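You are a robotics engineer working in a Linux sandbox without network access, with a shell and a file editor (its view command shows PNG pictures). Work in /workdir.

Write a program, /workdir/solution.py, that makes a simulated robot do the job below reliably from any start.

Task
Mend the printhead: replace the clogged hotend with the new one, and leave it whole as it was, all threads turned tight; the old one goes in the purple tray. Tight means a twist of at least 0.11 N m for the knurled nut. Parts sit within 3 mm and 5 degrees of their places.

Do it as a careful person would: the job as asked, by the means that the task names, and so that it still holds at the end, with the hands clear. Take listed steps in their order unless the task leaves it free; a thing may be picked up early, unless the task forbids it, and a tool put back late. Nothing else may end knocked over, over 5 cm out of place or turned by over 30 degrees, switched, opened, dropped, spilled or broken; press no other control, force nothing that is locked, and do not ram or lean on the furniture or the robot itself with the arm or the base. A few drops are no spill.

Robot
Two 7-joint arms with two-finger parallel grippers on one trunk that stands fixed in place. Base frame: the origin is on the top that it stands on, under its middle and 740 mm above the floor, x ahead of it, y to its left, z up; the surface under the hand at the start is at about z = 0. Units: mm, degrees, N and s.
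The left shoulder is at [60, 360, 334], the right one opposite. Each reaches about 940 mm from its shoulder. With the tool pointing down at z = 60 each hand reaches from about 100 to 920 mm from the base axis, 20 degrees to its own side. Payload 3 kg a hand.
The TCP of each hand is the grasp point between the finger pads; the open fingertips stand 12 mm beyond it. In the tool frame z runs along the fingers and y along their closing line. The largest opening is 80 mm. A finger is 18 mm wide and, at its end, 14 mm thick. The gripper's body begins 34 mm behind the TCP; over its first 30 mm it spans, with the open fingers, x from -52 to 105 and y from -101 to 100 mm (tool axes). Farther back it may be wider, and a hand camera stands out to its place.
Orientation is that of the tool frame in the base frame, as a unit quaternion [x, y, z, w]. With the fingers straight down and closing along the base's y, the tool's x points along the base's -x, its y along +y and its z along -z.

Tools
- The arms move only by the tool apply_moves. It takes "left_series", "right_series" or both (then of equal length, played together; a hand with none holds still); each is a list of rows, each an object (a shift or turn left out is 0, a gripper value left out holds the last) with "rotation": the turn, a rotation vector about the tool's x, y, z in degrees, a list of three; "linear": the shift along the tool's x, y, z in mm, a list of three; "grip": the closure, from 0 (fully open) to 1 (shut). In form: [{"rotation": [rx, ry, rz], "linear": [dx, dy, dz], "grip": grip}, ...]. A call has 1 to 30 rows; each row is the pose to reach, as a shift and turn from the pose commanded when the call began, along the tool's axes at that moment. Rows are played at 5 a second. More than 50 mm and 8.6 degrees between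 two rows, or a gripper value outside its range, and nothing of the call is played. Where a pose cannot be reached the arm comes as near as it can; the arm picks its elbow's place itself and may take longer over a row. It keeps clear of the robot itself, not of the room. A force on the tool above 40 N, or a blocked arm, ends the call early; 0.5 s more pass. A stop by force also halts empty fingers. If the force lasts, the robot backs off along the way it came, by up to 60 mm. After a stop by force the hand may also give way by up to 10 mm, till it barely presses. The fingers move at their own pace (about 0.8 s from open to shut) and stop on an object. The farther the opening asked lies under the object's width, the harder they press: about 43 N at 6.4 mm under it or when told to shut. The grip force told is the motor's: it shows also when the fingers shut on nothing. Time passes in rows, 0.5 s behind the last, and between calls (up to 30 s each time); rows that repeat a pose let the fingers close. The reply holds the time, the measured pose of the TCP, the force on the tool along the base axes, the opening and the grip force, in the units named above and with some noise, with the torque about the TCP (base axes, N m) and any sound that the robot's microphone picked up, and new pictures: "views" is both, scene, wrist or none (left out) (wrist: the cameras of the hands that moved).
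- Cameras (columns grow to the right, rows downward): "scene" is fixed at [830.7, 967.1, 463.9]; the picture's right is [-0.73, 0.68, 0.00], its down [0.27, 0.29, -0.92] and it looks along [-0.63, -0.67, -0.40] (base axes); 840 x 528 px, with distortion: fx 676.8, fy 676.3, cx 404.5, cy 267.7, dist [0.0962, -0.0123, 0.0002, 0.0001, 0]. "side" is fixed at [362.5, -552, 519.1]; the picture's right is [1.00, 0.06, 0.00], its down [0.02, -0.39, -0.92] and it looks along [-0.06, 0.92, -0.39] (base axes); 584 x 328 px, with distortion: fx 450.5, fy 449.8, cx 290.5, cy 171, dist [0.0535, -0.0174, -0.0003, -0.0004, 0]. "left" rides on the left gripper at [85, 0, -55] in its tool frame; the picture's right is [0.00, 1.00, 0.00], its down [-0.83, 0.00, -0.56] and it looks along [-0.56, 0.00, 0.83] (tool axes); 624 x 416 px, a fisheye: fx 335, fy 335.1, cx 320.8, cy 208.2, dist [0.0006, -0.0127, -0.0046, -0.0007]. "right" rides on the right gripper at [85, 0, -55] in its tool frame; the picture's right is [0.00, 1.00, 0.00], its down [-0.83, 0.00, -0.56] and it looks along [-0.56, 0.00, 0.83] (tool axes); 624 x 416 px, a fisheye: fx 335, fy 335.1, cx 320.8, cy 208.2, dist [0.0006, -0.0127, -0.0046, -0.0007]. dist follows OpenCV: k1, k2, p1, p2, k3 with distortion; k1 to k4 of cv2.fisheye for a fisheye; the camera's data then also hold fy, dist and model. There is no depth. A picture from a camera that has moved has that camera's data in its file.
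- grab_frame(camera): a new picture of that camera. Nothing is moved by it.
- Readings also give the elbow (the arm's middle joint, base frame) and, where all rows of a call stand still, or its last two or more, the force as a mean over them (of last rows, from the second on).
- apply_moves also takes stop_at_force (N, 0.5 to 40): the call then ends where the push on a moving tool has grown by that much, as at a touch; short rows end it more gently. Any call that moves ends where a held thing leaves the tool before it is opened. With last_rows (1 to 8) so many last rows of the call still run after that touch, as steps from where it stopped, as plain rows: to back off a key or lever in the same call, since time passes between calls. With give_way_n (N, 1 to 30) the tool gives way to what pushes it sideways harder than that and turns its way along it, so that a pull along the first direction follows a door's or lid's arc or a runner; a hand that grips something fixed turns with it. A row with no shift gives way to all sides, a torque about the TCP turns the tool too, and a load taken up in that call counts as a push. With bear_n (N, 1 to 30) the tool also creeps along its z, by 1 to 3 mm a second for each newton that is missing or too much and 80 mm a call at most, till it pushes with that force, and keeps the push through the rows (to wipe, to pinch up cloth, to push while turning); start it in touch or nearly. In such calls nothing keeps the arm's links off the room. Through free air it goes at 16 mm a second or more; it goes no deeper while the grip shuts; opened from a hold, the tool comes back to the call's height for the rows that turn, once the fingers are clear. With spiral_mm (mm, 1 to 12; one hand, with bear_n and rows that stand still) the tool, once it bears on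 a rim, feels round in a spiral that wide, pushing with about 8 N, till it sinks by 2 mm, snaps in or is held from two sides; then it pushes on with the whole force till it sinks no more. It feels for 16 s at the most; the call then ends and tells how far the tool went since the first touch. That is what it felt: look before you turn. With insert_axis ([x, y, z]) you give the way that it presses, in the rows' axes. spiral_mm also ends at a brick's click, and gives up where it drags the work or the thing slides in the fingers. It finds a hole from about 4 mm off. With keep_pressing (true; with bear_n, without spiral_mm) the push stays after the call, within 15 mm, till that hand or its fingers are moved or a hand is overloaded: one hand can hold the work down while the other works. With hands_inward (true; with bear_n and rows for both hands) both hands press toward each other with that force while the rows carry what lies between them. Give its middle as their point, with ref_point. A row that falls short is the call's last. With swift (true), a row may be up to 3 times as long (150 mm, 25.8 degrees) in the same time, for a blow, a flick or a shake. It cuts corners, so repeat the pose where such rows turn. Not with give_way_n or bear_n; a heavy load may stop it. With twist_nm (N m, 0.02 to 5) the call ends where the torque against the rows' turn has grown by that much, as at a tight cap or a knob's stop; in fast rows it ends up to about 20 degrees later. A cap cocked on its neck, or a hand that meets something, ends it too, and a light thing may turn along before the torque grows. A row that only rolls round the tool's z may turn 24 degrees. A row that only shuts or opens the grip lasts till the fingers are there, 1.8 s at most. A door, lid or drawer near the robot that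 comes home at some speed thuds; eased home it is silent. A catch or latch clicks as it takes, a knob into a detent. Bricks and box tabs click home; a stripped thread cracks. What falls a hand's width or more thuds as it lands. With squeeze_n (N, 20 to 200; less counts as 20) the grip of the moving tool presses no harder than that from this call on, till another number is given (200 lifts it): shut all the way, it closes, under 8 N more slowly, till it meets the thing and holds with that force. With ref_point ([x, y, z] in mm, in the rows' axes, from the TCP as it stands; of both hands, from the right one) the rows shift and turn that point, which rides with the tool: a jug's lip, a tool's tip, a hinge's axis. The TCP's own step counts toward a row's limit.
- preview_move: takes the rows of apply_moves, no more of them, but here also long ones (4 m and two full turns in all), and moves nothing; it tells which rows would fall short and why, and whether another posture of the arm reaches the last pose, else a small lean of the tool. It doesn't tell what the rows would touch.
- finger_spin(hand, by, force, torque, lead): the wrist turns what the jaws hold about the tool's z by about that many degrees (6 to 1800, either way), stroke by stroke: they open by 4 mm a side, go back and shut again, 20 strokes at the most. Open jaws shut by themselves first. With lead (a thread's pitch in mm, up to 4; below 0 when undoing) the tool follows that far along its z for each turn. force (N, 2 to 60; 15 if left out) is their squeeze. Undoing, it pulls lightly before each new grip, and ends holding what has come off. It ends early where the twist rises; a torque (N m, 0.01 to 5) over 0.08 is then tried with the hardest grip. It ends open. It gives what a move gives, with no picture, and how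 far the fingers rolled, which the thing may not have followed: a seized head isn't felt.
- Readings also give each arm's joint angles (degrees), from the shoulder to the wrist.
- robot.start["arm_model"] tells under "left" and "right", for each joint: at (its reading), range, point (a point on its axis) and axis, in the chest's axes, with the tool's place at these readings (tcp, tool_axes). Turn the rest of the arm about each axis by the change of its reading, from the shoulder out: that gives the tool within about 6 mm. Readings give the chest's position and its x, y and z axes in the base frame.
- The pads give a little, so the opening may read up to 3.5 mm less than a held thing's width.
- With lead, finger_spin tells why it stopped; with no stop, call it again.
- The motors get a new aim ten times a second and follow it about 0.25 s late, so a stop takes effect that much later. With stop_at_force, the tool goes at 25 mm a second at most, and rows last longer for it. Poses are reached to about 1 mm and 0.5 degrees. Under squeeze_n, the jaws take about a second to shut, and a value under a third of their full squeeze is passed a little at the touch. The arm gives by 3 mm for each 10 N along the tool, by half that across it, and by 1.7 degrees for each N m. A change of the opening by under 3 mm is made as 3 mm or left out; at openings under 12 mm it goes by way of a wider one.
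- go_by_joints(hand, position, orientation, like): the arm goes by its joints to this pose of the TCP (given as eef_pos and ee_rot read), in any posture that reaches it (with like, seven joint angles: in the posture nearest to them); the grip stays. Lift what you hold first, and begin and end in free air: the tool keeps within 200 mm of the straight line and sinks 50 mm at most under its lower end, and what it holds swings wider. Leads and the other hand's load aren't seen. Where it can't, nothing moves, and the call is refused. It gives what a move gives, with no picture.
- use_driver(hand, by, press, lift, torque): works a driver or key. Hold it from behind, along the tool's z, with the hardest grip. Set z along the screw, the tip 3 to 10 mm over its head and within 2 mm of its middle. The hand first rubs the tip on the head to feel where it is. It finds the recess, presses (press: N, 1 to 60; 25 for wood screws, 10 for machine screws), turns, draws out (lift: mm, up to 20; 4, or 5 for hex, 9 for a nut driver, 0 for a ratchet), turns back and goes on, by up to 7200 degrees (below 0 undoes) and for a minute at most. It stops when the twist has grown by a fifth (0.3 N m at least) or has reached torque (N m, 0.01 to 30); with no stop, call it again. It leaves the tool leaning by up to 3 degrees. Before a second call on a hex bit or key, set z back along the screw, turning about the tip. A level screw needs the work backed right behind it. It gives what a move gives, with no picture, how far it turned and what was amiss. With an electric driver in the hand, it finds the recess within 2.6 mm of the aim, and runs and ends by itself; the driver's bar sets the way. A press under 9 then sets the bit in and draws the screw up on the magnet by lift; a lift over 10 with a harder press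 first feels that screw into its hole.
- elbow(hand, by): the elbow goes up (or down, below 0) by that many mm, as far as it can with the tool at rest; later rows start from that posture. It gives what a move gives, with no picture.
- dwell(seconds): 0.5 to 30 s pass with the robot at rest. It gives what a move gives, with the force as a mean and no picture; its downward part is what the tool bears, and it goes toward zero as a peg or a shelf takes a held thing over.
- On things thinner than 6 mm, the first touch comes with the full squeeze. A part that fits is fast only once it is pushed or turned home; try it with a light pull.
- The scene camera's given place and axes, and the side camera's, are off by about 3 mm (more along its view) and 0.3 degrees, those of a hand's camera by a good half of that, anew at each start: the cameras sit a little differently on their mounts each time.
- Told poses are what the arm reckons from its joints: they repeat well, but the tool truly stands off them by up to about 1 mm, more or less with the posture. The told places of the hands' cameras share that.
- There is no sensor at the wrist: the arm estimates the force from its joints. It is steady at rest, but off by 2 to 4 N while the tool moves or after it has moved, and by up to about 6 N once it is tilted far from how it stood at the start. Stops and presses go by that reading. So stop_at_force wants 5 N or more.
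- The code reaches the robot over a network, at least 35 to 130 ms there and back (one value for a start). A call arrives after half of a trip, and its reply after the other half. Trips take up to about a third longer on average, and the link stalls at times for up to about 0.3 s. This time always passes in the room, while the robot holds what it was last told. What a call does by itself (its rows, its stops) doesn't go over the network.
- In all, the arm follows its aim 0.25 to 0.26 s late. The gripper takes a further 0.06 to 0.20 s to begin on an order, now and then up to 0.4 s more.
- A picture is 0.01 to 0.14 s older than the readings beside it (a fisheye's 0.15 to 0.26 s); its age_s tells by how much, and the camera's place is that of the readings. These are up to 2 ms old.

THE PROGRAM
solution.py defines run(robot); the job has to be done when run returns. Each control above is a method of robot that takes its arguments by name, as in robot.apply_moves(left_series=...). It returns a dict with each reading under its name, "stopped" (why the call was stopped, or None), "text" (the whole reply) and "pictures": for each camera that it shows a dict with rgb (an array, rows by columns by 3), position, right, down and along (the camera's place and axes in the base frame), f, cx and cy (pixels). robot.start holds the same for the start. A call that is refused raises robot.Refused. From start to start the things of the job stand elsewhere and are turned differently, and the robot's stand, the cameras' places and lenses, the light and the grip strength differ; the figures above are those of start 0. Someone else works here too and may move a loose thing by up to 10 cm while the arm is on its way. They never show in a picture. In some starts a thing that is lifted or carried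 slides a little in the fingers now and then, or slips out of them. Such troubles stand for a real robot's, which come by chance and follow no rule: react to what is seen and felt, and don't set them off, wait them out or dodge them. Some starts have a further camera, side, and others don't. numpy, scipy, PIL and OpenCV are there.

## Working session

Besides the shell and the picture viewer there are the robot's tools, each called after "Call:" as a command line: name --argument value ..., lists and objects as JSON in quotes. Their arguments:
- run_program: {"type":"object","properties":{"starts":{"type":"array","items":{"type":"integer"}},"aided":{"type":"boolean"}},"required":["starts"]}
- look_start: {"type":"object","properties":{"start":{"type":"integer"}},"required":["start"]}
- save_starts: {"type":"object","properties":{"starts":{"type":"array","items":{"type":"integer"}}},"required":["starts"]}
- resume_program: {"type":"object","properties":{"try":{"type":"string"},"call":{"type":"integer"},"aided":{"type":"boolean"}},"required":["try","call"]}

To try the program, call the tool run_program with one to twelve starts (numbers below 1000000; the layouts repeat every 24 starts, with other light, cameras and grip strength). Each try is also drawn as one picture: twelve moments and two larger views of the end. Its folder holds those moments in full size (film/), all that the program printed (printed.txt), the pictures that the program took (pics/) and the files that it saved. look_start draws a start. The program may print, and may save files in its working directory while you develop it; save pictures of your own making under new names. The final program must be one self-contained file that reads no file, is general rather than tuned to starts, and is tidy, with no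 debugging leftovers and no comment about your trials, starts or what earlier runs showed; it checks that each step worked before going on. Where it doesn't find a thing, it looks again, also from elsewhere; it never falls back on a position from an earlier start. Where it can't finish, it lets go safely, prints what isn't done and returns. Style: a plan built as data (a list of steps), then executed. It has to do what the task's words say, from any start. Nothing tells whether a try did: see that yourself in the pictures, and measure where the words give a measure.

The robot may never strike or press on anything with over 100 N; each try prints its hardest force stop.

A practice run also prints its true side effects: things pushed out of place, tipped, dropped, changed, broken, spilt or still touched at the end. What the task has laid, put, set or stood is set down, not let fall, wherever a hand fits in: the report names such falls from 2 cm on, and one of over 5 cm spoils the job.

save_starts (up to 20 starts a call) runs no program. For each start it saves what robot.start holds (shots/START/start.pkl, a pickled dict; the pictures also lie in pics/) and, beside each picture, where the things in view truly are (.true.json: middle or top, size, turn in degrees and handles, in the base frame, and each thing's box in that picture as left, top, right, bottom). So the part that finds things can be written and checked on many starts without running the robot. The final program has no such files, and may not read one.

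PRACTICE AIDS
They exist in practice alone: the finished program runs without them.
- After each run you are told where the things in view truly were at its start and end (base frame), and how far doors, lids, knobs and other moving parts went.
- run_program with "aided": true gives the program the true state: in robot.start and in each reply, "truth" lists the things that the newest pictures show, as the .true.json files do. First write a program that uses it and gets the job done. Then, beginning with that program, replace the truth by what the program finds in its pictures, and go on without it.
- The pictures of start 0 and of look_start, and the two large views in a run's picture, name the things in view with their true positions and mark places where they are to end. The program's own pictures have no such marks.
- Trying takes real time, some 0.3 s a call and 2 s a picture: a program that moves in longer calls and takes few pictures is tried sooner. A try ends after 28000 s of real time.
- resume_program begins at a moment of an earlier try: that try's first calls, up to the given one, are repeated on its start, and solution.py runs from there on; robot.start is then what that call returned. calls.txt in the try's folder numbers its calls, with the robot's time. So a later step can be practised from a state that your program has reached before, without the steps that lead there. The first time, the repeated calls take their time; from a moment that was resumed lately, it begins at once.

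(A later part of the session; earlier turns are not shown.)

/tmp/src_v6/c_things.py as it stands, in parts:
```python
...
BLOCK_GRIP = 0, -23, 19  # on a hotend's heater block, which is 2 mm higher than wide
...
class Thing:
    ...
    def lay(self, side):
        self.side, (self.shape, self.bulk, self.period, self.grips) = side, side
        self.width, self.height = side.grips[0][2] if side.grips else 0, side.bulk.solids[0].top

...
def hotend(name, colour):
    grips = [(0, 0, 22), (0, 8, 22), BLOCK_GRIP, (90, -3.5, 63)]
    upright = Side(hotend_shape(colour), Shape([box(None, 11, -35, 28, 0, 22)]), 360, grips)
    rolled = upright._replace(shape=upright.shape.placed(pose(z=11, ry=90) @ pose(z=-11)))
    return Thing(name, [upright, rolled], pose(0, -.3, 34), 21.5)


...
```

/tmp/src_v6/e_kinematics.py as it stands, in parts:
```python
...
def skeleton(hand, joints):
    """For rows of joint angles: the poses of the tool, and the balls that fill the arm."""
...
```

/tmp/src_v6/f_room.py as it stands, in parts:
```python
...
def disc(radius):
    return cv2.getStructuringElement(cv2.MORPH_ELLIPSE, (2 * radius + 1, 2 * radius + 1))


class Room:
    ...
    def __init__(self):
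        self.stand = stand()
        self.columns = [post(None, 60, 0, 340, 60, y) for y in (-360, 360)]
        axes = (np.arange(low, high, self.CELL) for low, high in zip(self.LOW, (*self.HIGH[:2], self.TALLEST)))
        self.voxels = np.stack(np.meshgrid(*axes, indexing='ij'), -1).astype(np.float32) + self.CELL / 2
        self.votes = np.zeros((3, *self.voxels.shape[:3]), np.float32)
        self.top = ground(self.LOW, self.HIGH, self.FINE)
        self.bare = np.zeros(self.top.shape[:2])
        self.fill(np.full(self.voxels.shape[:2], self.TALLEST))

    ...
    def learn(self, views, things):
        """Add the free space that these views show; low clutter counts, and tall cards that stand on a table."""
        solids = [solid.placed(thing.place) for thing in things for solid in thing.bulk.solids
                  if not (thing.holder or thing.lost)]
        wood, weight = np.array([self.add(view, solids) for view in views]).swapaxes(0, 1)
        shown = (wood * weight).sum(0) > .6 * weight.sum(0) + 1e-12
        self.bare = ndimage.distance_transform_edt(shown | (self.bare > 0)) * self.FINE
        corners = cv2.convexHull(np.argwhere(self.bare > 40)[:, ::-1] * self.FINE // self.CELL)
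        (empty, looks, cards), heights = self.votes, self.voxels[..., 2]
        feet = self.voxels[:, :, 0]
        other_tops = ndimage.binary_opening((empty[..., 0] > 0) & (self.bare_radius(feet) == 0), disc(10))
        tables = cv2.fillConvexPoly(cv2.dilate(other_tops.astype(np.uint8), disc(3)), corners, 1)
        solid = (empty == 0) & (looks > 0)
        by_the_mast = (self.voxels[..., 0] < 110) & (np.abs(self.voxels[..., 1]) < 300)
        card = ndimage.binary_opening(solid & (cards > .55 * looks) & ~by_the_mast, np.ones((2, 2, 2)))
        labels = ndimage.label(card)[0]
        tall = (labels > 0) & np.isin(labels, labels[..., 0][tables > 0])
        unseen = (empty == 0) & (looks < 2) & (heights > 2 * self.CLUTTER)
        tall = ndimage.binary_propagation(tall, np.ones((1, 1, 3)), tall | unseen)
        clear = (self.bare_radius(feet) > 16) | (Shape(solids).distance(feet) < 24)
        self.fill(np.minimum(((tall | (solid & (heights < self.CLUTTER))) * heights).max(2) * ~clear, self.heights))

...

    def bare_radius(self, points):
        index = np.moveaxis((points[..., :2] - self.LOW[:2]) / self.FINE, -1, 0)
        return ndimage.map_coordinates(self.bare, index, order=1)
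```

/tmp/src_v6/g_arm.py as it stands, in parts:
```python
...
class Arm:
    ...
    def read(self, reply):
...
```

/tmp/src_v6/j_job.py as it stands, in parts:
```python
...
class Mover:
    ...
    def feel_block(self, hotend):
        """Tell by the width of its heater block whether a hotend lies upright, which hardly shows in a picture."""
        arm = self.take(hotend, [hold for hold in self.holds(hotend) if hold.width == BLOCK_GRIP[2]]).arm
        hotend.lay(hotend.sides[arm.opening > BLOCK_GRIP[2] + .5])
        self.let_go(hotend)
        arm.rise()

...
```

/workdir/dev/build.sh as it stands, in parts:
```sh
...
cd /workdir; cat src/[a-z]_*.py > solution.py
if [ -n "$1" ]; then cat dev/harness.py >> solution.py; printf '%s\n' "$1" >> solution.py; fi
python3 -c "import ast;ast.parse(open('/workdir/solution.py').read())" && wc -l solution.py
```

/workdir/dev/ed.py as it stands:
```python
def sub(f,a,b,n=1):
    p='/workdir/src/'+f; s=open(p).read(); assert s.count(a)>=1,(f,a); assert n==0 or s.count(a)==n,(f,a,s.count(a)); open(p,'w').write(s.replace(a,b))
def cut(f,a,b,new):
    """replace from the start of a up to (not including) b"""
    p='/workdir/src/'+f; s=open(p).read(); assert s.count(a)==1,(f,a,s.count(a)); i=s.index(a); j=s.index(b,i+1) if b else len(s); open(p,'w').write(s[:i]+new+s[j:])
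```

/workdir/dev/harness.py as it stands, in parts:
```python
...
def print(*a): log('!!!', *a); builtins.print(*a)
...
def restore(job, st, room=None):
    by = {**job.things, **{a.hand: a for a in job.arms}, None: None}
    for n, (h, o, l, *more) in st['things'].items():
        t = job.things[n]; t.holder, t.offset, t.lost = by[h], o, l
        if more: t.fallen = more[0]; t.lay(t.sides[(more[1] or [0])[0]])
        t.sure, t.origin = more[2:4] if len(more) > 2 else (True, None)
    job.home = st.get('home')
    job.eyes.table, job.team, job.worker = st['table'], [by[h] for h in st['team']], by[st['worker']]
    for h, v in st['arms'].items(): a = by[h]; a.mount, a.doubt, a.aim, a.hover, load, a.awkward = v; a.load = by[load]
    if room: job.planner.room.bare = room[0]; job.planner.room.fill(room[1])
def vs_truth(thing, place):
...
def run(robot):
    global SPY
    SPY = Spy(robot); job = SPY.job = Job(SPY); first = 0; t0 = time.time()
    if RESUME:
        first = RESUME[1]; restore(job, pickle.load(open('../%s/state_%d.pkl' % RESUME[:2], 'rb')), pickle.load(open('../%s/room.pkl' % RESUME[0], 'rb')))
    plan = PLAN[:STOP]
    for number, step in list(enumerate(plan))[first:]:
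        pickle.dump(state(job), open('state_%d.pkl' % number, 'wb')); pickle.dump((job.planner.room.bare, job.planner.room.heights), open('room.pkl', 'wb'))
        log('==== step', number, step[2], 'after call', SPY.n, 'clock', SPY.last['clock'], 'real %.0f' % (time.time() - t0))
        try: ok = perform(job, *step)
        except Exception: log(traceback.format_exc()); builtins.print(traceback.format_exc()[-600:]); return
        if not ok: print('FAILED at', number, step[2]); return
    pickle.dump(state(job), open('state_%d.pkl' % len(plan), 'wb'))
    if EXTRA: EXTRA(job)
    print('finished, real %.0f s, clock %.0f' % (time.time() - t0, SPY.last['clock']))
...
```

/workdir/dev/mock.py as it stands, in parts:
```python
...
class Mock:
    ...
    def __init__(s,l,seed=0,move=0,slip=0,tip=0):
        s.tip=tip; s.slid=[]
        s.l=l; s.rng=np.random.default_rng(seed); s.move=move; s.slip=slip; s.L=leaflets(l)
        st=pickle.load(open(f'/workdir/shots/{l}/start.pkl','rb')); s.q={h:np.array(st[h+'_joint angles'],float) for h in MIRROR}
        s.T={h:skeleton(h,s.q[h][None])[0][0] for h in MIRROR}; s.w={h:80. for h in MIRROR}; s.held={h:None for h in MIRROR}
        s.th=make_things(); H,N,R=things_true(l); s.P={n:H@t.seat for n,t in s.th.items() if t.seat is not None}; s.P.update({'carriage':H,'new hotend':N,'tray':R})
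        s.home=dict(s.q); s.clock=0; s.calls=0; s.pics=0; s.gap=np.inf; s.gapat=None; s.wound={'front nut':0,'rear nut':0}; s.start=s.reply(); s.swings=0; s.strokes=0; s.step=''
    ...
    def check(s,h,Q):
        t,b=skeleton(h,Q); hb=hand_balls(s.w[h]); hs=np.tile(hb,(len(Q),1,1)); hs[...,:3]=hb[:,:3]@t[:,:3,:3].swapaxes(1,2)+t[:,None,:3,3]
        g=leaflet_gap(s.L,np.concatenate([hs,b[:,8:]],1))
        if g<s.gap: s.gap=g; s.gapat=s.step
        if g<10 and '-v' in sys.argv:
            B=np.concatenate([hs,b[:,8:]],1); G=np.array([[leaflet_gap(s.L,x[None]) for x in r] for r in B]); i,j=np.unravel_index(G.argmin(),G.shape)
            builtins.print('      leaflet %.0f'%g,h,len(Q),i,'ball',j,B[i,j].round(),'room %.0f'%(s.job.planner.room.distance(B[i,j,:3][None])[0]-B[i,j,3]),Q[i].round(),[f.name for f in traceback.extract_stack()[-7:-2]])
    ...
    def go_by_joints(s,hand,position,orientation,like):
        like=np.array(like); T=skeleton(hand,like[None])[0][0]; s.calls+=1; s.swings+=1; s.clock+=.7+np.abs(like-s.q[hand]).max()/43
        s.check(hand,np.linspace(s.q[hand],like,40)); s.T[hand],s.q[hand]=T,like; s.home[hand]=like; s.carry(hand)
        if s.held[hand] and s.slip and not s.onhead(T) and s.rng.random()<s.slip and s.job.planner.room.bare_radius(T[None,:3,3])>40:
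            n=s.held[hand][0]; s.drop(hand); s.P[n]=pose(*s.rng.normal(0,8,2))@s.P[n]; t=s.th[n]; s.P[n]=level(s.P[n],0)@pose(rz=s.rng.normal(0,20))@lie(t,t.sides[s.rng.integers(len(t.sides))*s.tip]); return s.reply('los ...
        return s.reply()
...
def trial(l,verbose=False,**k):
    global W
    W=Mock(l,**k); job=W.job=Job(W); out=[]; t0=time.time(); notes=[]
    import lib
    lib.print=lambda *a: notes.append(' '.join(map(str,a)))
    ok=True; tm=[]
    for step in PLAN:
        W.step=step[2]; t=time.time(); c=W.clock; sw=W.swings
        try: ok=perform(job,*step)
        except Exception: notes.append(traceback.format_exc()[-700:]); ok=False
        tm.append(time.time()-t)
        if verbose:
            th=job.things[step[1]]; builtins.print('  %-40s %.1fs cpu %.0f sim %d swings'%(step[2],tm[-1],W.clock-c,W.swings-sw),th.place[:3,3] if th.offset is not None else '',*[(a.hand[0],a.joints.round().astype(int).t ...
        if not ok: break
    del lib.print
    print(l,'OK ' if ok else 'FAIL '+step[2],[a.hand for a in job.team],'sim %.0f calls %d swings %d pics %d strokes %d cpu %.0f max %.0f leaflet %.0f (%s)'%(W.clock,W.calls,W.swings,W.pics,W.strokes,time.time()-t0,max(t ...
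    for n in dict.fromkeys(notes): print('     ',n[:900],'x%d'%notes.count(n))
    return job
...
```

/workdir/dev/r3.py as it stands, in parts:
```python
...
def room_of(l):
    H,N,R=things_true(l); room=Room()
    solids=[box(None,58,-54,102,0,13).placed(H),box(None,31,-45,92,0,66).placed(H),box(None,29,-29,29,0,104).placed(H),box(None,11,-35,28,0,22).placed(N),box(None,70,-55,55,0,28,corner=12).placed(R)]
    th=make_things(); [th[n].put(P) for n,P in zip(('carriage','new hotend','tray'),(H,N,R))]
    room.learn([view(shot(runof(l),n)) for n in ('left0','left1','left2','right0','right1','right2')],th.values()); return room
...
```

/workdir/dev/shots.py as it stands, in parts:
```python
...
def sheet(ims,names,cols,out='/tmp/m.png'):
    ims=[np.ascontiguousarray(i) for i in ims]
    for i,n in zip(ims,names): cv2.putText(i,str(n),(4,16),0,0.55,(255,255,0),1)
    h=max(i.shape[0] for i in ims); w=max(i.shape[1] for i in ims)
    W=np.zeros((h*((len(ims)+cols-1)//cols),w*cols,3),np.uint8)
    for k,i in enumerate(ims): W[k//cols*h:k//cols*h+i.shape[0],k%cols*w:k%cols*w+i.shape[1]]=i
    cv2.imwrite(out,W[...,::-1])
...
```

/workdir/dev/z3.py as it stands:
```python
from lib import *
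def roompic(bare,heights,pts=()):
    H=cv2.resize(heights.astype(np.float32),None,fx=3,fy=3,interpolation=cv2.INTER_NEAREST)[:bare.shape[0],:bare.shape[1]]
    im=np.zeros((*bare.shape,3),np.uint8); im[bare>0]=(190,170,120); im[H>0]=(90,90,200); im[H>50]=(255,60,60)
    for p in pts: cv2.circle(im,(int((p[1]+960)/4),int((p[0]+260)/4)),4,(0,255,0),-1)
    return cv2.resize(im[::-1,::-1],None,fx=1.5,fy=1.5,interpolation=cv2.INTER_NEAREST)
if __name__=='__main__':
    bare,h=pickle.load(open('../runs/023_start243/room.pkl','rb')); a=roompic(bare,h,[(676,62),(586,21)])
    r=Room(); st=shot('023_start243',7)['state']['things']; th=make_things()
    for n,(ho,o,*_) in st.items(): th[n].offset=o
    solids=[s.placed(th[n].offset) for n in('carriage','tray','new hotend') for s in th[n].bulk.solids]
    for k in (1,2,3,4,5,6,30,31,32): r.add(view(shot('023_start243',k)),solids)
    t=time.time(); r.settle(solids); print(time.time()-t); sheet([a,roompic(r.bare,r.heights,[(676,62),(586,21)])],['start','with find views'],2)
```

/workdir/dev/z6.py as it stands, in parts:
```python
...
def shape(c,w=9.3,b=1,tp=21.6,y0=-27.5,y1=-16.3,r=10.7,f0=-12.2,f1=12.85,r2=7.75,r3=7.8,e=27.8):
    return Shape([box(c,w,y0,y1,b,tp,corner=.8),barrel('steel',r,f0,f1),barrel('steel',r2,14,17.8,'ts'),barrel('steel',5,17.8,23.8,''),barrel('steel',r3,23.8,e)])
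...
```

```bash
cd /workdir/dev; python3 - <<'EOF'
from ed import *
sub('j_job.py',"hotend.lay(hotend.sides[arm.opening > BLOCK_GRIP[2] + .5])","hotend.lay(hotend.sides[int(arm.opening > BLOCK_GRIP[2] + .7)])")
sub('f_room.py',"""        self.bare = np.zeros(self.top.shape[:2])
""","""        self.bare = self.inland = np.zeros(self.top.shape[:2])
""")
sub('f_room.py',"""        corners = cv2.convexHull(""","""        closed = cv2.morphologyEx((self.bare > 0).astype(np.uint8), cv2.MORPH_CLOSE, disc(20))
        self.inland = ndimage.distance_transform_edt(ndimage.binary_fill_holes(closed)) * self.FINE
        corners = cv2.convexHull(""")
cut('f_room.py',"    def bare_radius(self, points):",None,'''    def look_up(self, chart, points):
        index = np.moveaxis((points[..., :2] - self.LOW[:2]) / self.FINE, -1, 0)
        return ndimage.map_coordinates(chart, index, order=1)

    def bare_radius(self, points):
        return self.look_up(self.bare, points)

    def from_edge(self, points):
        return self.look_up(self.inland, points)


''')
EOF
cat > ab2.py <<'EOF'
from r3 import *
from z3 import roompic
ims=[]
for l in (0,3,6,9,14,16,19,22):
    r=room_of(l); im=roompic(r.bare,r.heights); I=cv2.resize(r.inland[::-1,::-1],None,fx=1.5,fy=1.5)
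    im[(I>0)&(I<7)]=(0,255,0); im[(I>77)&(I<83)]=(255,255,255); ims.append(cv2.resize(im,None,fx=.66,fy=.66,interpolation=cv2.INTER_AREA))
sheet(ims,(0,3,6,9,14,16,19,22),4)
EOF
python3 ab2.py
```

```text
(no output)
```

View /tmp/m.png

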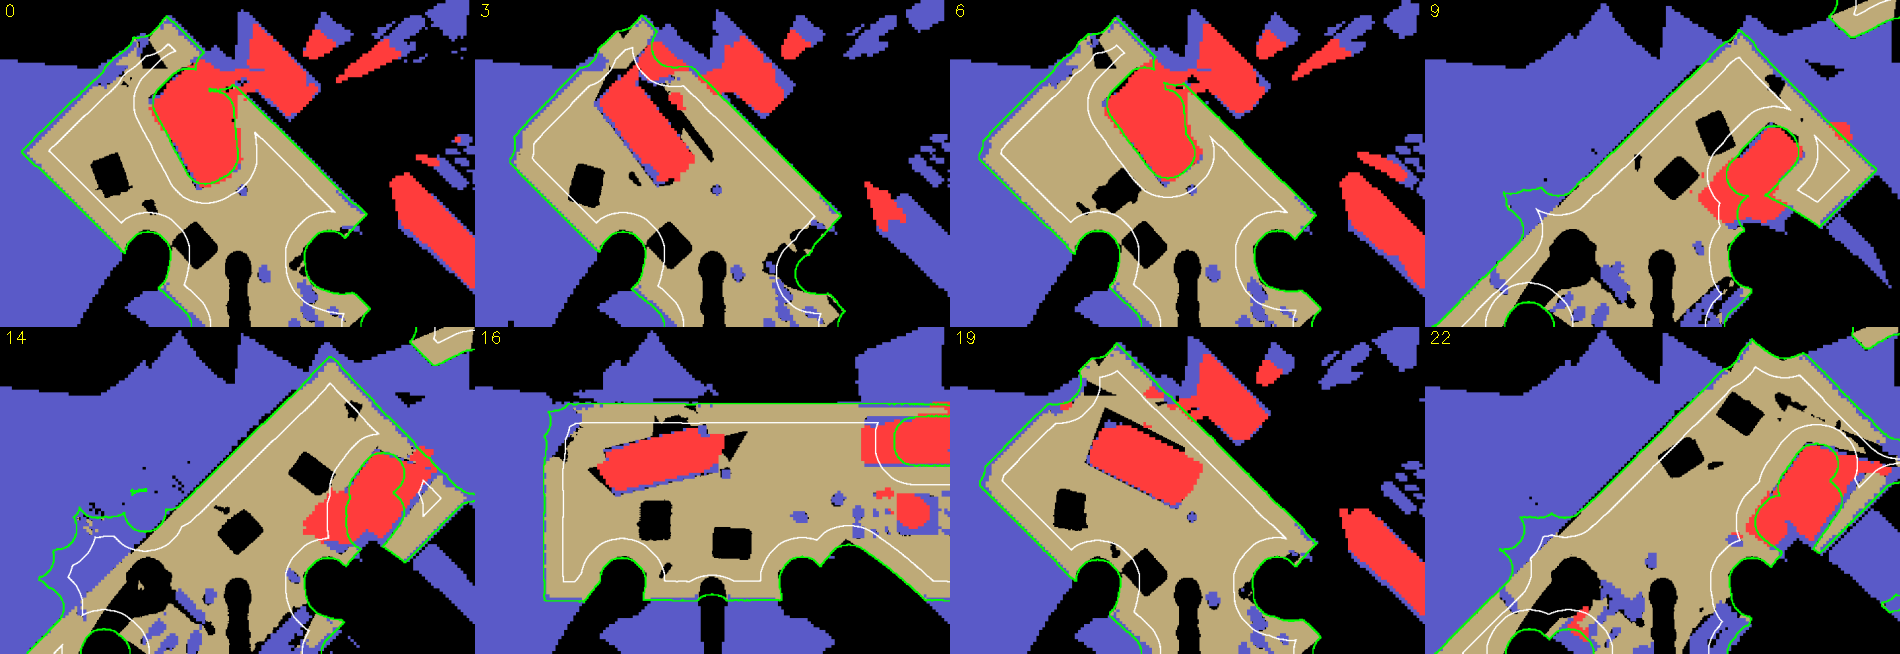

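```bash
cd /workdir/dev; python3 - <<'EOF'
from ed import *
sub('f_room.py',"cv2.morphologyEx((self.bare > 0).astype(np.uint8), cv2.MORPH_CLOSE, disc(20))","cv2.morphologyEx((self.bare > 8).astype(np.uint8), cv2.MORPH_CLOSE, disc(20))")
p='mock.py'; s=open(p).read()
s=s.replace("        s.check(hand,np.linspace(s.q[hand],like,40));","""        if s.held[hand]:
            pts=skeleton(hand,np.linspace(s.q[hand],like,20))[0][:,:3,3]; dt=np.abs(like-s.q[hand]).max()/43; edge=s.job.planner.room.from_edge(pts)
            s.aloft+=dt*np.array([1,(pts[:,2]>200).mean(),(edge<50).mean()]); s.top=max(s.top,pts[:,2].max())
            if '-v' in sys.argv and (pts[:,2].max()>200 or edge.min()<50): builtins.print('      aloft',s.held[hand][0],hand,'z %.0f edge %.0f'%(pts[:,2].max(),edge.min()),pts[0].round(),pts[-1].round(),s.q[hand].round(),like.round())
        s.check(hand,np.linspace(s.q[hand],like,40));""")
s=s.replace("s.tip=tip;","s.tip=tip; s.aloft=np.zeros(3); s.top=0;")
s=s.replace("'slid',(W.slid","'carried s',W.aloft.round(1),'top %.0f'%W.top,'slid',(W.slid")
s=s.replace("leaflet %.0f (%s)'%(W.clock,W.calls,W.swings,W.pics,W.strokes,time.time()-t0,max(tm),W.gap,W.gapat)","leaflet %.0f'%(W.clock,W.calls,W.swings,W.pics,W.strokes,time.time()-t0,max(tm),W.gap)")
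open(p,'w').write(s)
p='harness.py'; s=open(p).read()
s=s.replace("job.planner.room.bare = room[0];","job.planner.room.bare = room[0]; job.planner.room.inland = room[2] if len(room) > 2 else ndimage.distance_transform_edt(ndimage.binary_fill_holes(cv2.morphologyEx((room[0] > 8).astype(np.uint8), cv2.MORPH_CLOSE, disc(20)))) * 4;")
s=s.replace("job.planner.room.heights), open","job.planner.room.heights, job.planner.room.inland), open")
open(p,'w').write(s)
EOF
./all.sh "6 9 14 16" "3 0 19 13" -v > /tmp/before.txt; grep "^[0-9]" /tmp/before.txt | cut -c1-170; grep -c aloft /tmp/before.txt
```

```text
Still running in the background as job /tmp/bash_jobs.1000/f2d68da2d857 (pid 11625).
```

```bash
cat /tmp/bash_jobs.1000/f2d68da2d857/rc 2>/dev/null; grep -c . /tmp/before.txt; grep -E "carried" /tmp/before.txt | cut -c1-260; wc -l /workdir/src/*.py
```

```text
0
    80 /workdir/src/a_geometry.py
   109 /workdir/src/b_shapes.py
   179 /workdir/src/c_things.py
   249 /workdir/src/d_vision.py
   109 /workdir/src/e_kinematics.py
    91 /workdir/src/f_room.py
   119 /workdir/src/g_arm.py
   165 /workdir/src/h_planner.py
   206 /workdir/src/i_eyes.py
   341 /workdir/src/j_job.py
   389 /workdir/src/k_steps.py
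  2037 total
```

```bash
cd /workdir/src; cat h_planner.py
```

```text
# ------------------------------------------------------------------------------------- planner

Reach = namedtuple('Reach', 'cost joints', defaults=(np.inf, None))

MARGIN, NARROW = 25, 8  # the free space that is wanted round the arm, and the least that will do
SHYNESS = 14  # the robot keeps its own parts this far apart
OVER_STUDS = 132  # the lowest TCP height at which a held part clears the head


def cheapest(options, price, patience=60):
    """The (cost, option) with the lowest cost; an option is a tuple that begins with a cost of its own."""
    best = np.inf, None
    for option in sorted(options, key=lambda option: option[0]):
        if option[0] >= best[0] or patience == 0:
            break
        cost = option[0] + price(*option[1:])
        patience -= bool(np.isfinite(cost))
        best = min(best, (cost, option), key=lambda pair: pair[0])
    return best


class Planner:
    """Chooses postures and ways that keep an arm off the room, the things and the robot itself."""

    def __init__(self, things, arms):
        self.things, self.room, self.random = things, Room(), np.random.default_rng(0)
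        self.blocked = []  # poses that the tool did not get to
        self.idle = {arm.hand: skeleton(other.hand, other.rest[None])[1][0, :10] for arm, other in zip(arms, arms[::-1])}

    def gaps(self, arm, balls, touching=(), grounded=0):
        """The least free space round sets of balls; the last `grounded` of each may touch the table."""
        points, radii = balls[..., :3], balls[..., 3]
        floor = np.minimum(points[..., 2], self.room.distance(points) + np.interp(points[..., 2], (50, 100), (2, -6)))
        floor[..., floor.shape[-1] - grounded:] = np.inf
        free, low = np.minimum(floor, self.room.stand.distance(points) - SHYNESS), points[..., 2] - radii < 150
        for thing in self.things:
            if low.any() and not (thing.holder or thing.lost or thing in touching):
                free[low] = np.minimum(free[low], thing.distance(points[low]))
        return np.minimum(free - radii, ball_gaps(balls, self.idle[arm.hand]) - SHYNESS).min(-1)

    def arm_gaps(self, arm, joints, hand):
        """For rows of joint angles: the balls of the `hand`, and the free space round the rest of the arm."""
        tools, balls = skeleton(arm.hand, joints)
        hands = np.tile(hand, (len(joints), 1, 1))
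        hands[..., :3] = hand[:, :3] @ tools[:, :3, :3].swapaxes(1, 2) + tools[:, None, :3, 3]
        own = ball_gaps(np.concatenate([hands, balls[:, FOLDING:]], 1), balls[:, :TRUNK]).min(-1) - SHYNESS
        return hands, np.minimum(own, self.gaps(arm, balls[:, TRUNK:]))

    def priced(self, arm, tool, opening, touching=()):
        """The postures that reach a pose, and how awkward each is; infinitely so if it touches something."""
        hand = hand_balls(opening)
        gap = self.gaps(arm, np.c_[carry(tool, hand[:, :3]), hand[:, 3]], touching, 4)
        joints = postures(arm.hand, tool) if gap > 0 else np.zeros((0, 7))
        joints = thinned(joints[np.abs(joints[:, 2]) < 110], 16)
        if not len(joints):
            return joints, np.zeros(0)
        gaps = np.minimum(self.arm_gaps(arm, joints, hand)[1], gap)
        failures = sum(np.abs(joints - tried).max(1) < 20 for tried in arm.awkward)
        costs = strain(joints) + 5 * np.maximum(1 - gaps / (MARGIN + 5), 0) ** 2 + 4 * failures
        return joints, np.where(gaps > 0, costs, np.inf)

    def reach(self, arm, tool, opening, touching=(), lowest=70):
        """The best posture over a pose, at least `lowest` high, from which the tool can go straight down to it."""
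        best = Reach()
        joints, costs = self.priced(arm, tool, opening, touching)
        failures = sum(norm(motion(tool, tried)) < 10 for tried in self.blocked)
        for height, fine in ((45, 0), (75, 3), (105, 1.2), (OVER_STUDS, .6), (155, 0)):
            if np.isfinite(costs).any() and height >= tool[2, 3] - 5:
                above, prices = self.priced(arm, raised(tool, height - tool[2, 3]), opening, touching)
                jumps = norm(above[:, None] - joints, axis=2)
                smooth = jumps.min(1) < 40
                joints, costs = above[smooth], np.maximum(prices, costs[jumps.argmin(1)])[smooth]
                totals = costs + fine + 3 * failures + np.abs(joints - arm.joints).max(1, initial=0) / 400
                if height >= lowest and totals.min(initial=np.inf) < best.cost:
                    best = Reach(totals.min(), joints[totals.argmin()])
        return best

    def sweep(self, arm, joints, touching=()):
        """The free space round the whole arm and its load, for rows of joint angles."""
        hand = hand_balls(arm.opening)
        if arm.load:
            solid = arm.load.bulk.solids[0]
            rim = carry(solid.frame, np.c_[solid.rim[4::9], np.full(8, solid.bottom)])
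            hand = np.r_[hand, np.c_[carry(arm.load.offset, rim), np.zeros(8)]]
        hands, gaps = self.arm_gaps(arm, joints, hand)
        return np.minimum(gaps, self.gaps(arm, hands, touching))

    def targets(self, arm, ends, trees):
        """Postures to grow the trees towards: first the plain ways round, then ever more at random."""
        axes = np.eye(7)
        own = axes[0] + axes[6]
        high = outlook(arm.hand, 0, 450, 450) * (1 - own)
        yield ends[1]
        for lift in (10, 22, 45):
            yield from (joints - lift * axes[1] for joints in (*ends, ends.mean(0)))
        for count in range(500):
            tree = trees[count % 2]
            joints = tree[self.random.integers(len(tree))][-1]
            yield joints * own + high if count % 5 == 0 else joints + self.random.normal(0, 14, 7)

    def route(self, arm, goal):
        """A roomy way to a posture, found by growing a tree of ways from each end; None if there is none."""
        def advance(start, end):
            joints = np.linspace(start, end, int(np.abs(end - start).max() / 2) + 2)
            wanted = np.minimum((end_gaps + np.abs(joints[:, None] - ends).max(2) / 2).min(1), margin) - 3
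            free = self.sweep(arm, joints) > wanted
            for refused in arm.refused:
                free &= np.abs(joints - refused).max(1) > 3
            return end if free.all() else joints[int(.7 * free.argmin())]

        ends, trees = np.array([arm.joints, goal]), ([[arm.joints]], [[goal]])
        end_gaps = self.sweep(arm, ends)
        for count, target in enumerate(self.targets(arm, ends, trees)):
            margin, target = np.interp(count, (100, 400), (MARGIN, NARROW)), np.clip(target, LOWEST + 4, HIGHEST - 4)
            for tree in trees[::(-1) ** count]:
                branch = min(tree, key=lambda way: norm(way[-1] - target))
                target = advance(branch[-1], target)
                tree.append(branch + [target])
            if trees[0][-1][-1] is trees[1][-1][-1]:
                break
        else:
            return None
        rest, way = trees[0][-1][1:] + trees[1][-1][-2::-1], [arm.joints]
        while rest:
            skip = next((k for k in range(len(rest) - 1, 0, -1) if advance(way[-1], rest[k]) is rest[k]), 0)
            way, rest = way + [rest[skip]], rest[skip + 1:]
        return way[1:]

    def spots(self, thing, near, arms):
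        """Bare places on the table for a thing, as (cost, pose): near a point, and handy for these arms."""
        points = ground(near[:2] - 600, near[:2] + 600, 24).reshape(-1, 3)
        bare = self.room.bare_radius(points)
        space = np.min([bare] + [other.distance(points + 5 * UP) - 10 for other in self.things
                                 if other is not thing and not (other.holder or other.lost)], axis=0)
        costs = norm(points[:, :2] - near[:2], axis=1) / 150 + np.maximum(thing.radius + 35 - space, 0) / 20
        costs += np.maximum(160 - points[:, 0], 0) / 40 + np.maximum(100 - bare, 0) / 50
        costs += np.maximum(150 - self.room.distance(points + 200 * UP), 0) / 60
        for arm in arms:
            away = norm((points - MIRROR[arm.hand] * SHOULDER)[:, :2], axis=1)
            costs += np.maximum(np.abs(away - 540) - 200, 0) / 30
            space[np.abs(away - 500) > 290] = 0
        return [(cost, pose(*point)) for cost, point, free in zip(costs, points, space) if free > thing.radius + 20]

    def can_slide(self, thing, goal):
        """Whether there is bare table all along a thing's straight way to a pose."""
        solid = thing.bulk.solids[0]
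        sole = carry(solid.frame, ground(-solid.core - 15, solid.core + 20, 10, 5))
        points = np.array([carry(place, sole) for place in line(thing.place, goal, 20)])
        points = points[thing.distance(points) > 25]
        others = [other for other in self.things if other is not thing and not (other.holder or other.lost)]
        return np.min([self.room.bare_radius(points)] + [other.distance(points) for other in others], initial=1) > 0

    def viewpoints(self, arm, target):
        """Postures that look down on the surroundings of a point, from different sides; the best first."""
        found = []
        for yaw in range(0, 360, 60):
            options = [(abs(lean) / 20, pose(*target[:2], rz=yaw) @ pose(ry=180 + lean) @ pose(42, 0, -230))
                       for lean in (0, -15, 15, -30, 30)]
            cost, option = cheapest(options, lambda tool: self.priced(arm, tool, 80)[1].min(initial=np.inf))
            if option:
                joints, costs = self.priced(arm, option[1], 80)
                found.append((cost, joints[costs.argmin()]))
        return sorted(found, key=lambda pair: pair[0])
```

```bash
cd /workdir/src; cat g_arm.py f_room.py
```

```text
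# ----------------------------------------------------------------------------------------- arm

class Arm:
    """One arm: where its tool is (`place`), where it was last told to be (`aim`) and what it holds."""

    def __init__(self, robot, hand):
        self.robot, self.hand = robot, hand
        self.mount, self.doubt = CAMERA, 3.
        self.rest = outlook(hand, 140, 620, 520)
        self.load, self.awkward, self.refused = None, [], []
        self.read(robot.start)
        self.aim, self.hover = self.place, 420

    def read(self, reply):
        self.place = pose(*reply[f'{self.hand}_eef_pos'])
        self.place[:3, :3] = Rotation.from_quat(reply[f'{self.hand}_ee_rot']).as_matrix()
        self.joints = np.array(reply[f'{self.hand}_joint angles'], float)
        self.opening, self.squeeze = reply[f'{self.hand}_grip_width'], reply[f'{self.hand}_grip_force']
        if self.load and self.squeeze < 4:
            thing, self.load, self.aim = self.load, None, self.place
            thing.lose()
            raise Trouble(f'the {thing.name} slipped out of the fingers')

    def rows(self, way):
        """The rows for a list of (pose, opening or None)."""
        steps = [motion(self.aim, tool).tolist() for tool, _ in way]
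        return [{'linear': step[:3], 'rotation': step[3:], **({} if opening is None else {'grip': 1 - opening / 80})}
                for step, (_, opening) in zip(steps, way)]

    def reachable(self, tools):
        """How many of these poses, one after the other, are in reach."""
        rows = self.rows([(tool, None) for tool in tools])
        text = self.robot.preview_move(**{f'{self.hand}_series': rows})['text']
        short = re.search(r'fall short\D*(\d+)', text)
        return int(short[1]) - 1 if short else len(tools)

    def play(self, way, force=None):
        """Go through a list of (pose, opening or None); with `force`, tells whether a touch ended it."""
        options = {'stop_at_force': force} if force else {}
        for first in range(0, len(way), 30):
            part = way[first:first + 30]
            reply = self.robot.apply_moves(**{f'{self.hand}_series': self.rows(part)}, **options)
            tools, self.aim = [self.aim] + [tool for tool, _ in part], part[-1][0]
            self.read(reply)
            if reply['stopped'] and force and "row's line" in reply['text']:
                passed = [tool for start, end in zip(tools, tools[1:]) for tool in line(start, end, .2)]
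                self.aim = min(passed, key=lambda tool: norm(tool[:3, 3] - self.place[:3, 3]))
                return True
            self.check_arrival(reply)
        return False

    def check_arrival(self, reply):
        miss = motion(self.aim, self.place)
        dragging = self.load and self.load.seat is None
        if reply['stopped'] or norm(miss[:3]) > (12 if dragging else 6) or norm(miss[3:]) > 4:
            self.aim = self.place
            self.awkward.append(self.joints)
            raise Trouble(reply['stopped'] or f'the {self.hand} arm fell short')

    def move(self, goal, step=40., opening=None):
        self.play([(tool, opening) for tool in line(self.aim, goal, step)])

    def feel(self, goal, force, slowly=14.):
        """Go straight to a pose, the last stretch slowly; tells whether something was touched."""
        way = motion(self.aim, goal)
        share = 1 - slowly / (norm(way[:3]) + 1e-6)
        near = self.aim @ pose(*way * max(share, 0))
        tools = (line(self.aim, near, 5) if share > 0 else []) + line(near, goal, 2)
        return self.play([(tool, None) for tool in tools], force)

    def grip(self, opening):
        self.play([(self.aim, opening)])

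    def rise(self):
        """Go straight up to the height that the tool came down from, as far as that is in reach."""
        if self.hover > self.aim[2, 3] + 1:
            way = line(self.aim, raised(self.aim, self.hover - self.aim[2, 3]), 25)
            self.play([(tool, None) for tool in way[:self.reachable(way)]])

    def swing(self, goal):
        """Take the joints straight to a posture, in as many legs as the robot wants; tells whether it got there."""
        for _ in range(8):
            legs = [goal] + [self.joints + share * (goal - self.joints) for share in (.7, .5, .35, .2)]
            legs = [leg for leg in legs if leg is goal or np.abs(leg - self.joints).max() > 12]
            reached = next((leg for leg in legs if direct(self.hand, self.joints, leg) and self.go(leg)), None)
            if reached is None or reached is goal:
                break
        if reached is not goal:
            self.refused.append((self.joints + goal) / 2)
        return reached is goal

    def go(self, joints):
        """Go to a posture by the joints; tells whether the robot would do so."""
        tool = skeleton(self.hand, joints[None])[0][0]
        orientation = Rotation.from_matrix(tool[:3, :3]).as_quat().tolist()
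        try:
            reply = self.robot.go_by_joints(hand=self.hand, position=tool[:3, 3].tolist(), orientation=orientation,
                                            like=joints.tolist())
        except self.robot.Refused:
            return False
        self.aim, self.hover = tool, tool[2, 3]
        self.read(reply)
        self.check_arrival(reply)
        return True

    def tighten(self, torque):
        """Let the wrist turn what is between the fingers; tells whether the twist rose to `torque`."""
        reply = self.robot.finger_spin(hand=self.hand, by=240, force=20, torque=torque, lead=PITCH)
        self.read(reply)
        self.aim = self.place
        return 'rose to the torque' in reply['text']

    def look(self, opening=None):
        """Come to rest, with the fingers at this opening, and take a picture."""
        self.grip(opening)
        picture = self.robot.grab_frame(camera=self.hand)['pictures'][self.hand]
        return View(picture, self.place[:3, 3], self.opening, self.mount)


# ---------------------------------------------------------------------------------------- room

def stand():
    """The arms' columns and the mast between them."""
    solids = [post(None, 46, 0, 90), box(None, 85, -32, 32, 85, 125, x=-20),
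              Solid(None, 18, 18, 18, 0, 700, pose(0, 3, 100, ry=-10.3), '')]
    for y in (-360, 360):
        solids += [box(None, 113, y - 92, y + 92, 0, 40, x=20, corner=75), post(None, 82, 0, 230, 60, y),
                   post(None, 97, 70, 150, 60, y)]
    return Shape(solids)


def disc(radius):
    return cv2.getStructuringElement(cv2.MORPH_ELLIPSE, (2 * radius + 1, 2 * radius + 1))


class Room:
    """What stands on the table, apart from the things of the job, and where its top is bare."""

    LOW, HIGH, CELL, FINE, TALLEST, CLUTTER = np.array([-260, -960, 0]), np.array([1060, 960, 480]), 12, 4, 280, 45

    def __init__(self):
        self.stand = stand()
        self.columns = [post(None, 60, 0, 340, 60, y) for y in (-360, 360)]
        axes = (np.arange(low, high, self.CELL) for low, high in zip(self.LOW, (*self.HIGH[:2], self.TALLEST)))
        self.voxels = np.stack(np.meshgrid(*axes, indexing='ij'), -1).astype(np.float32) + self.CELL / 2
        self.votes = np.zeros((3, *self.voxels.shape[:3]), np.float32)
        self.top = ground(self.LOW, self.HIGH, self.FINE)
        self.bare = self.inland = np.zeros(self.top.shape[:2])
        self.fill(np.full(self.voxels.shape[:2], self.TALLEST))

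    def fill(self, heights):
        free = heights[..., None] < np.arange(self.CELL / 2, self.HIGH[2], self.CELL)
        self.heights, self.field = heights, (ndimage.distance_transform_edt(free) - .5) * self.CELL

    def add(self, view, solids):
        """Carve away the space in front of the table tops and of the known `solids`; returns where wood shows."""
        red, green, bright = np.moveaxis(cv2.GaussianBlur(view.tones, (0, 0), .8), 2, 0)
        wood = (np.abs(red) < .075) & (green > -.1) & (green < .2) & (bright > -1.1)
        grey = (np.abs(red + .21) < .045) & (np.abs(green + .35) < .065) & (bright > -.45)
        card = (np.abs(red + .11) < .06) & (np.abs(green + .19) < .1) & ((bright > -.35) | (green > -.16))
        wood, grey, card = (cv2.morphologyEx(mask.astype(np.uint8), cv2.MORPH_OPEN, disc(radius))
                            for mask, radius in ((wood, 2), (grey, 4), (card, 1)))
        empty = cv2.erode(wood | grey, disc(1)) | cv2.dilate(view.silhouette(solids), disc(4))
        telling = empty | (1 - cv2.dilate(view.silhouette(self.stand.solids + self.columns), disc(8)))
        telling[view.clear == 0] = 0
        layers = np.dstack([empty, telling, cv2.morphologyEx(card, cv2.MORPH_CLOSE, disc(12))]) * telling[..., None]
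        pixels = view.project(self.voxels).reshape(len(self.voxels), -1, 2).astype(np.float32)
        votes = cv2.remap(layers, pixels, None, cv2.INTER_NEAREST).reshape(self.voxels.shape)
        self.votes += np.moveaxis(votes, 3, 0)
        return view.spread_out(wood.astype(np.float32), self.top)

    def learn(self, views, things):
        """Add the free space that these views show; low clutter counts, and tall cards that stand on a table."""
        solids = [solid.placed(thing.place) for thing in things for solid in thing.bulk.solids
                  if not (thing.holder or thing.lost)]
        wood, weight = np.array([self.add(view, solids) for view in views]).swapaxes(0, 1)
        shown = (wood * weight).sum(0) > .6 * weight.sum(0) + 1e-12
        self.bare = ndimage.distance_transform_edt(shown | (self.bare > 0)) * self.FINE
        closed = cv2.morphologyEx((self.bare > 8).astype(np.uint8), cv2.MORPH_CLOSE, disc(20))
        self.inland = ndimage.distance_transform_edt(ndimage.binary_fill_holes(closed)) * self.FINE
        corners = cv2.convexHull(np.argwhere(self.bare > 40)[:, ::-1] * self.FINE // self.CELL)
        (empty, looks, cards), heights = self.votes, self.voxels[..., 2]
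        feet = self.voxels[:, :, 0]
        other_tops = ndimage.binary_opening((empty[..., 0] > 0) & (self.bare_radius(feet) == 0), disc(10))
        tables = cv2.fillConvexPoly(cv2.dilate(other_tops.astype(np.uint8), disc(3)), corners, 1)
        solid = (empty == 0) & (looks > 0)
        by_the_mast = (self.voxels[..., 0] < 110) & (np.abs(self.voxels[..., 1]) < 300)
        card = ndimage.binary_opening(solid & (cards > .55 * looks) & ~by_the_mast, np.ones((2, 2, 2)))
        labels = ndimage.label(card)[0]
        tall = (labels > 0) & np.isin(labels, labels[..., 0][tables > 0])
        unseen = (empty == 0) & (looks < 2) & (heights > 2 * self.CLUTTER)
        tall = ndimage.binary_propagation(tall, np.ones((1, 1, 3)), tall | unseen)
        clear = (self.bare_radius(feet) > 16) | (Shape(solids).distance(feet) < 24)
        self.fill(np.minimum(((tall | (solid & (heights < self.CLUTTER))) * heights).max(2) * ~clear, self.heights))

    def distance(self, points):
        index = np.moveaxis((points - self.LOW) / self.CELL - .5, -1, 0)
        return ndimage.map_coordinates(self.field, index, order=1, mode='nearest')

    def look_up(self, chart, points):
        index = np.moveaxis((points[..., :2] - self.LOW[:2]) / self.FINE, -1, 0)
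        return ndimage.map_coordinates(chart, index, order=1)

    def bare_radius(self, points):
        return self.look_up(self.bare, points)

    def from_edge(self, points):
        return self.look_up(self.inland, points)
```

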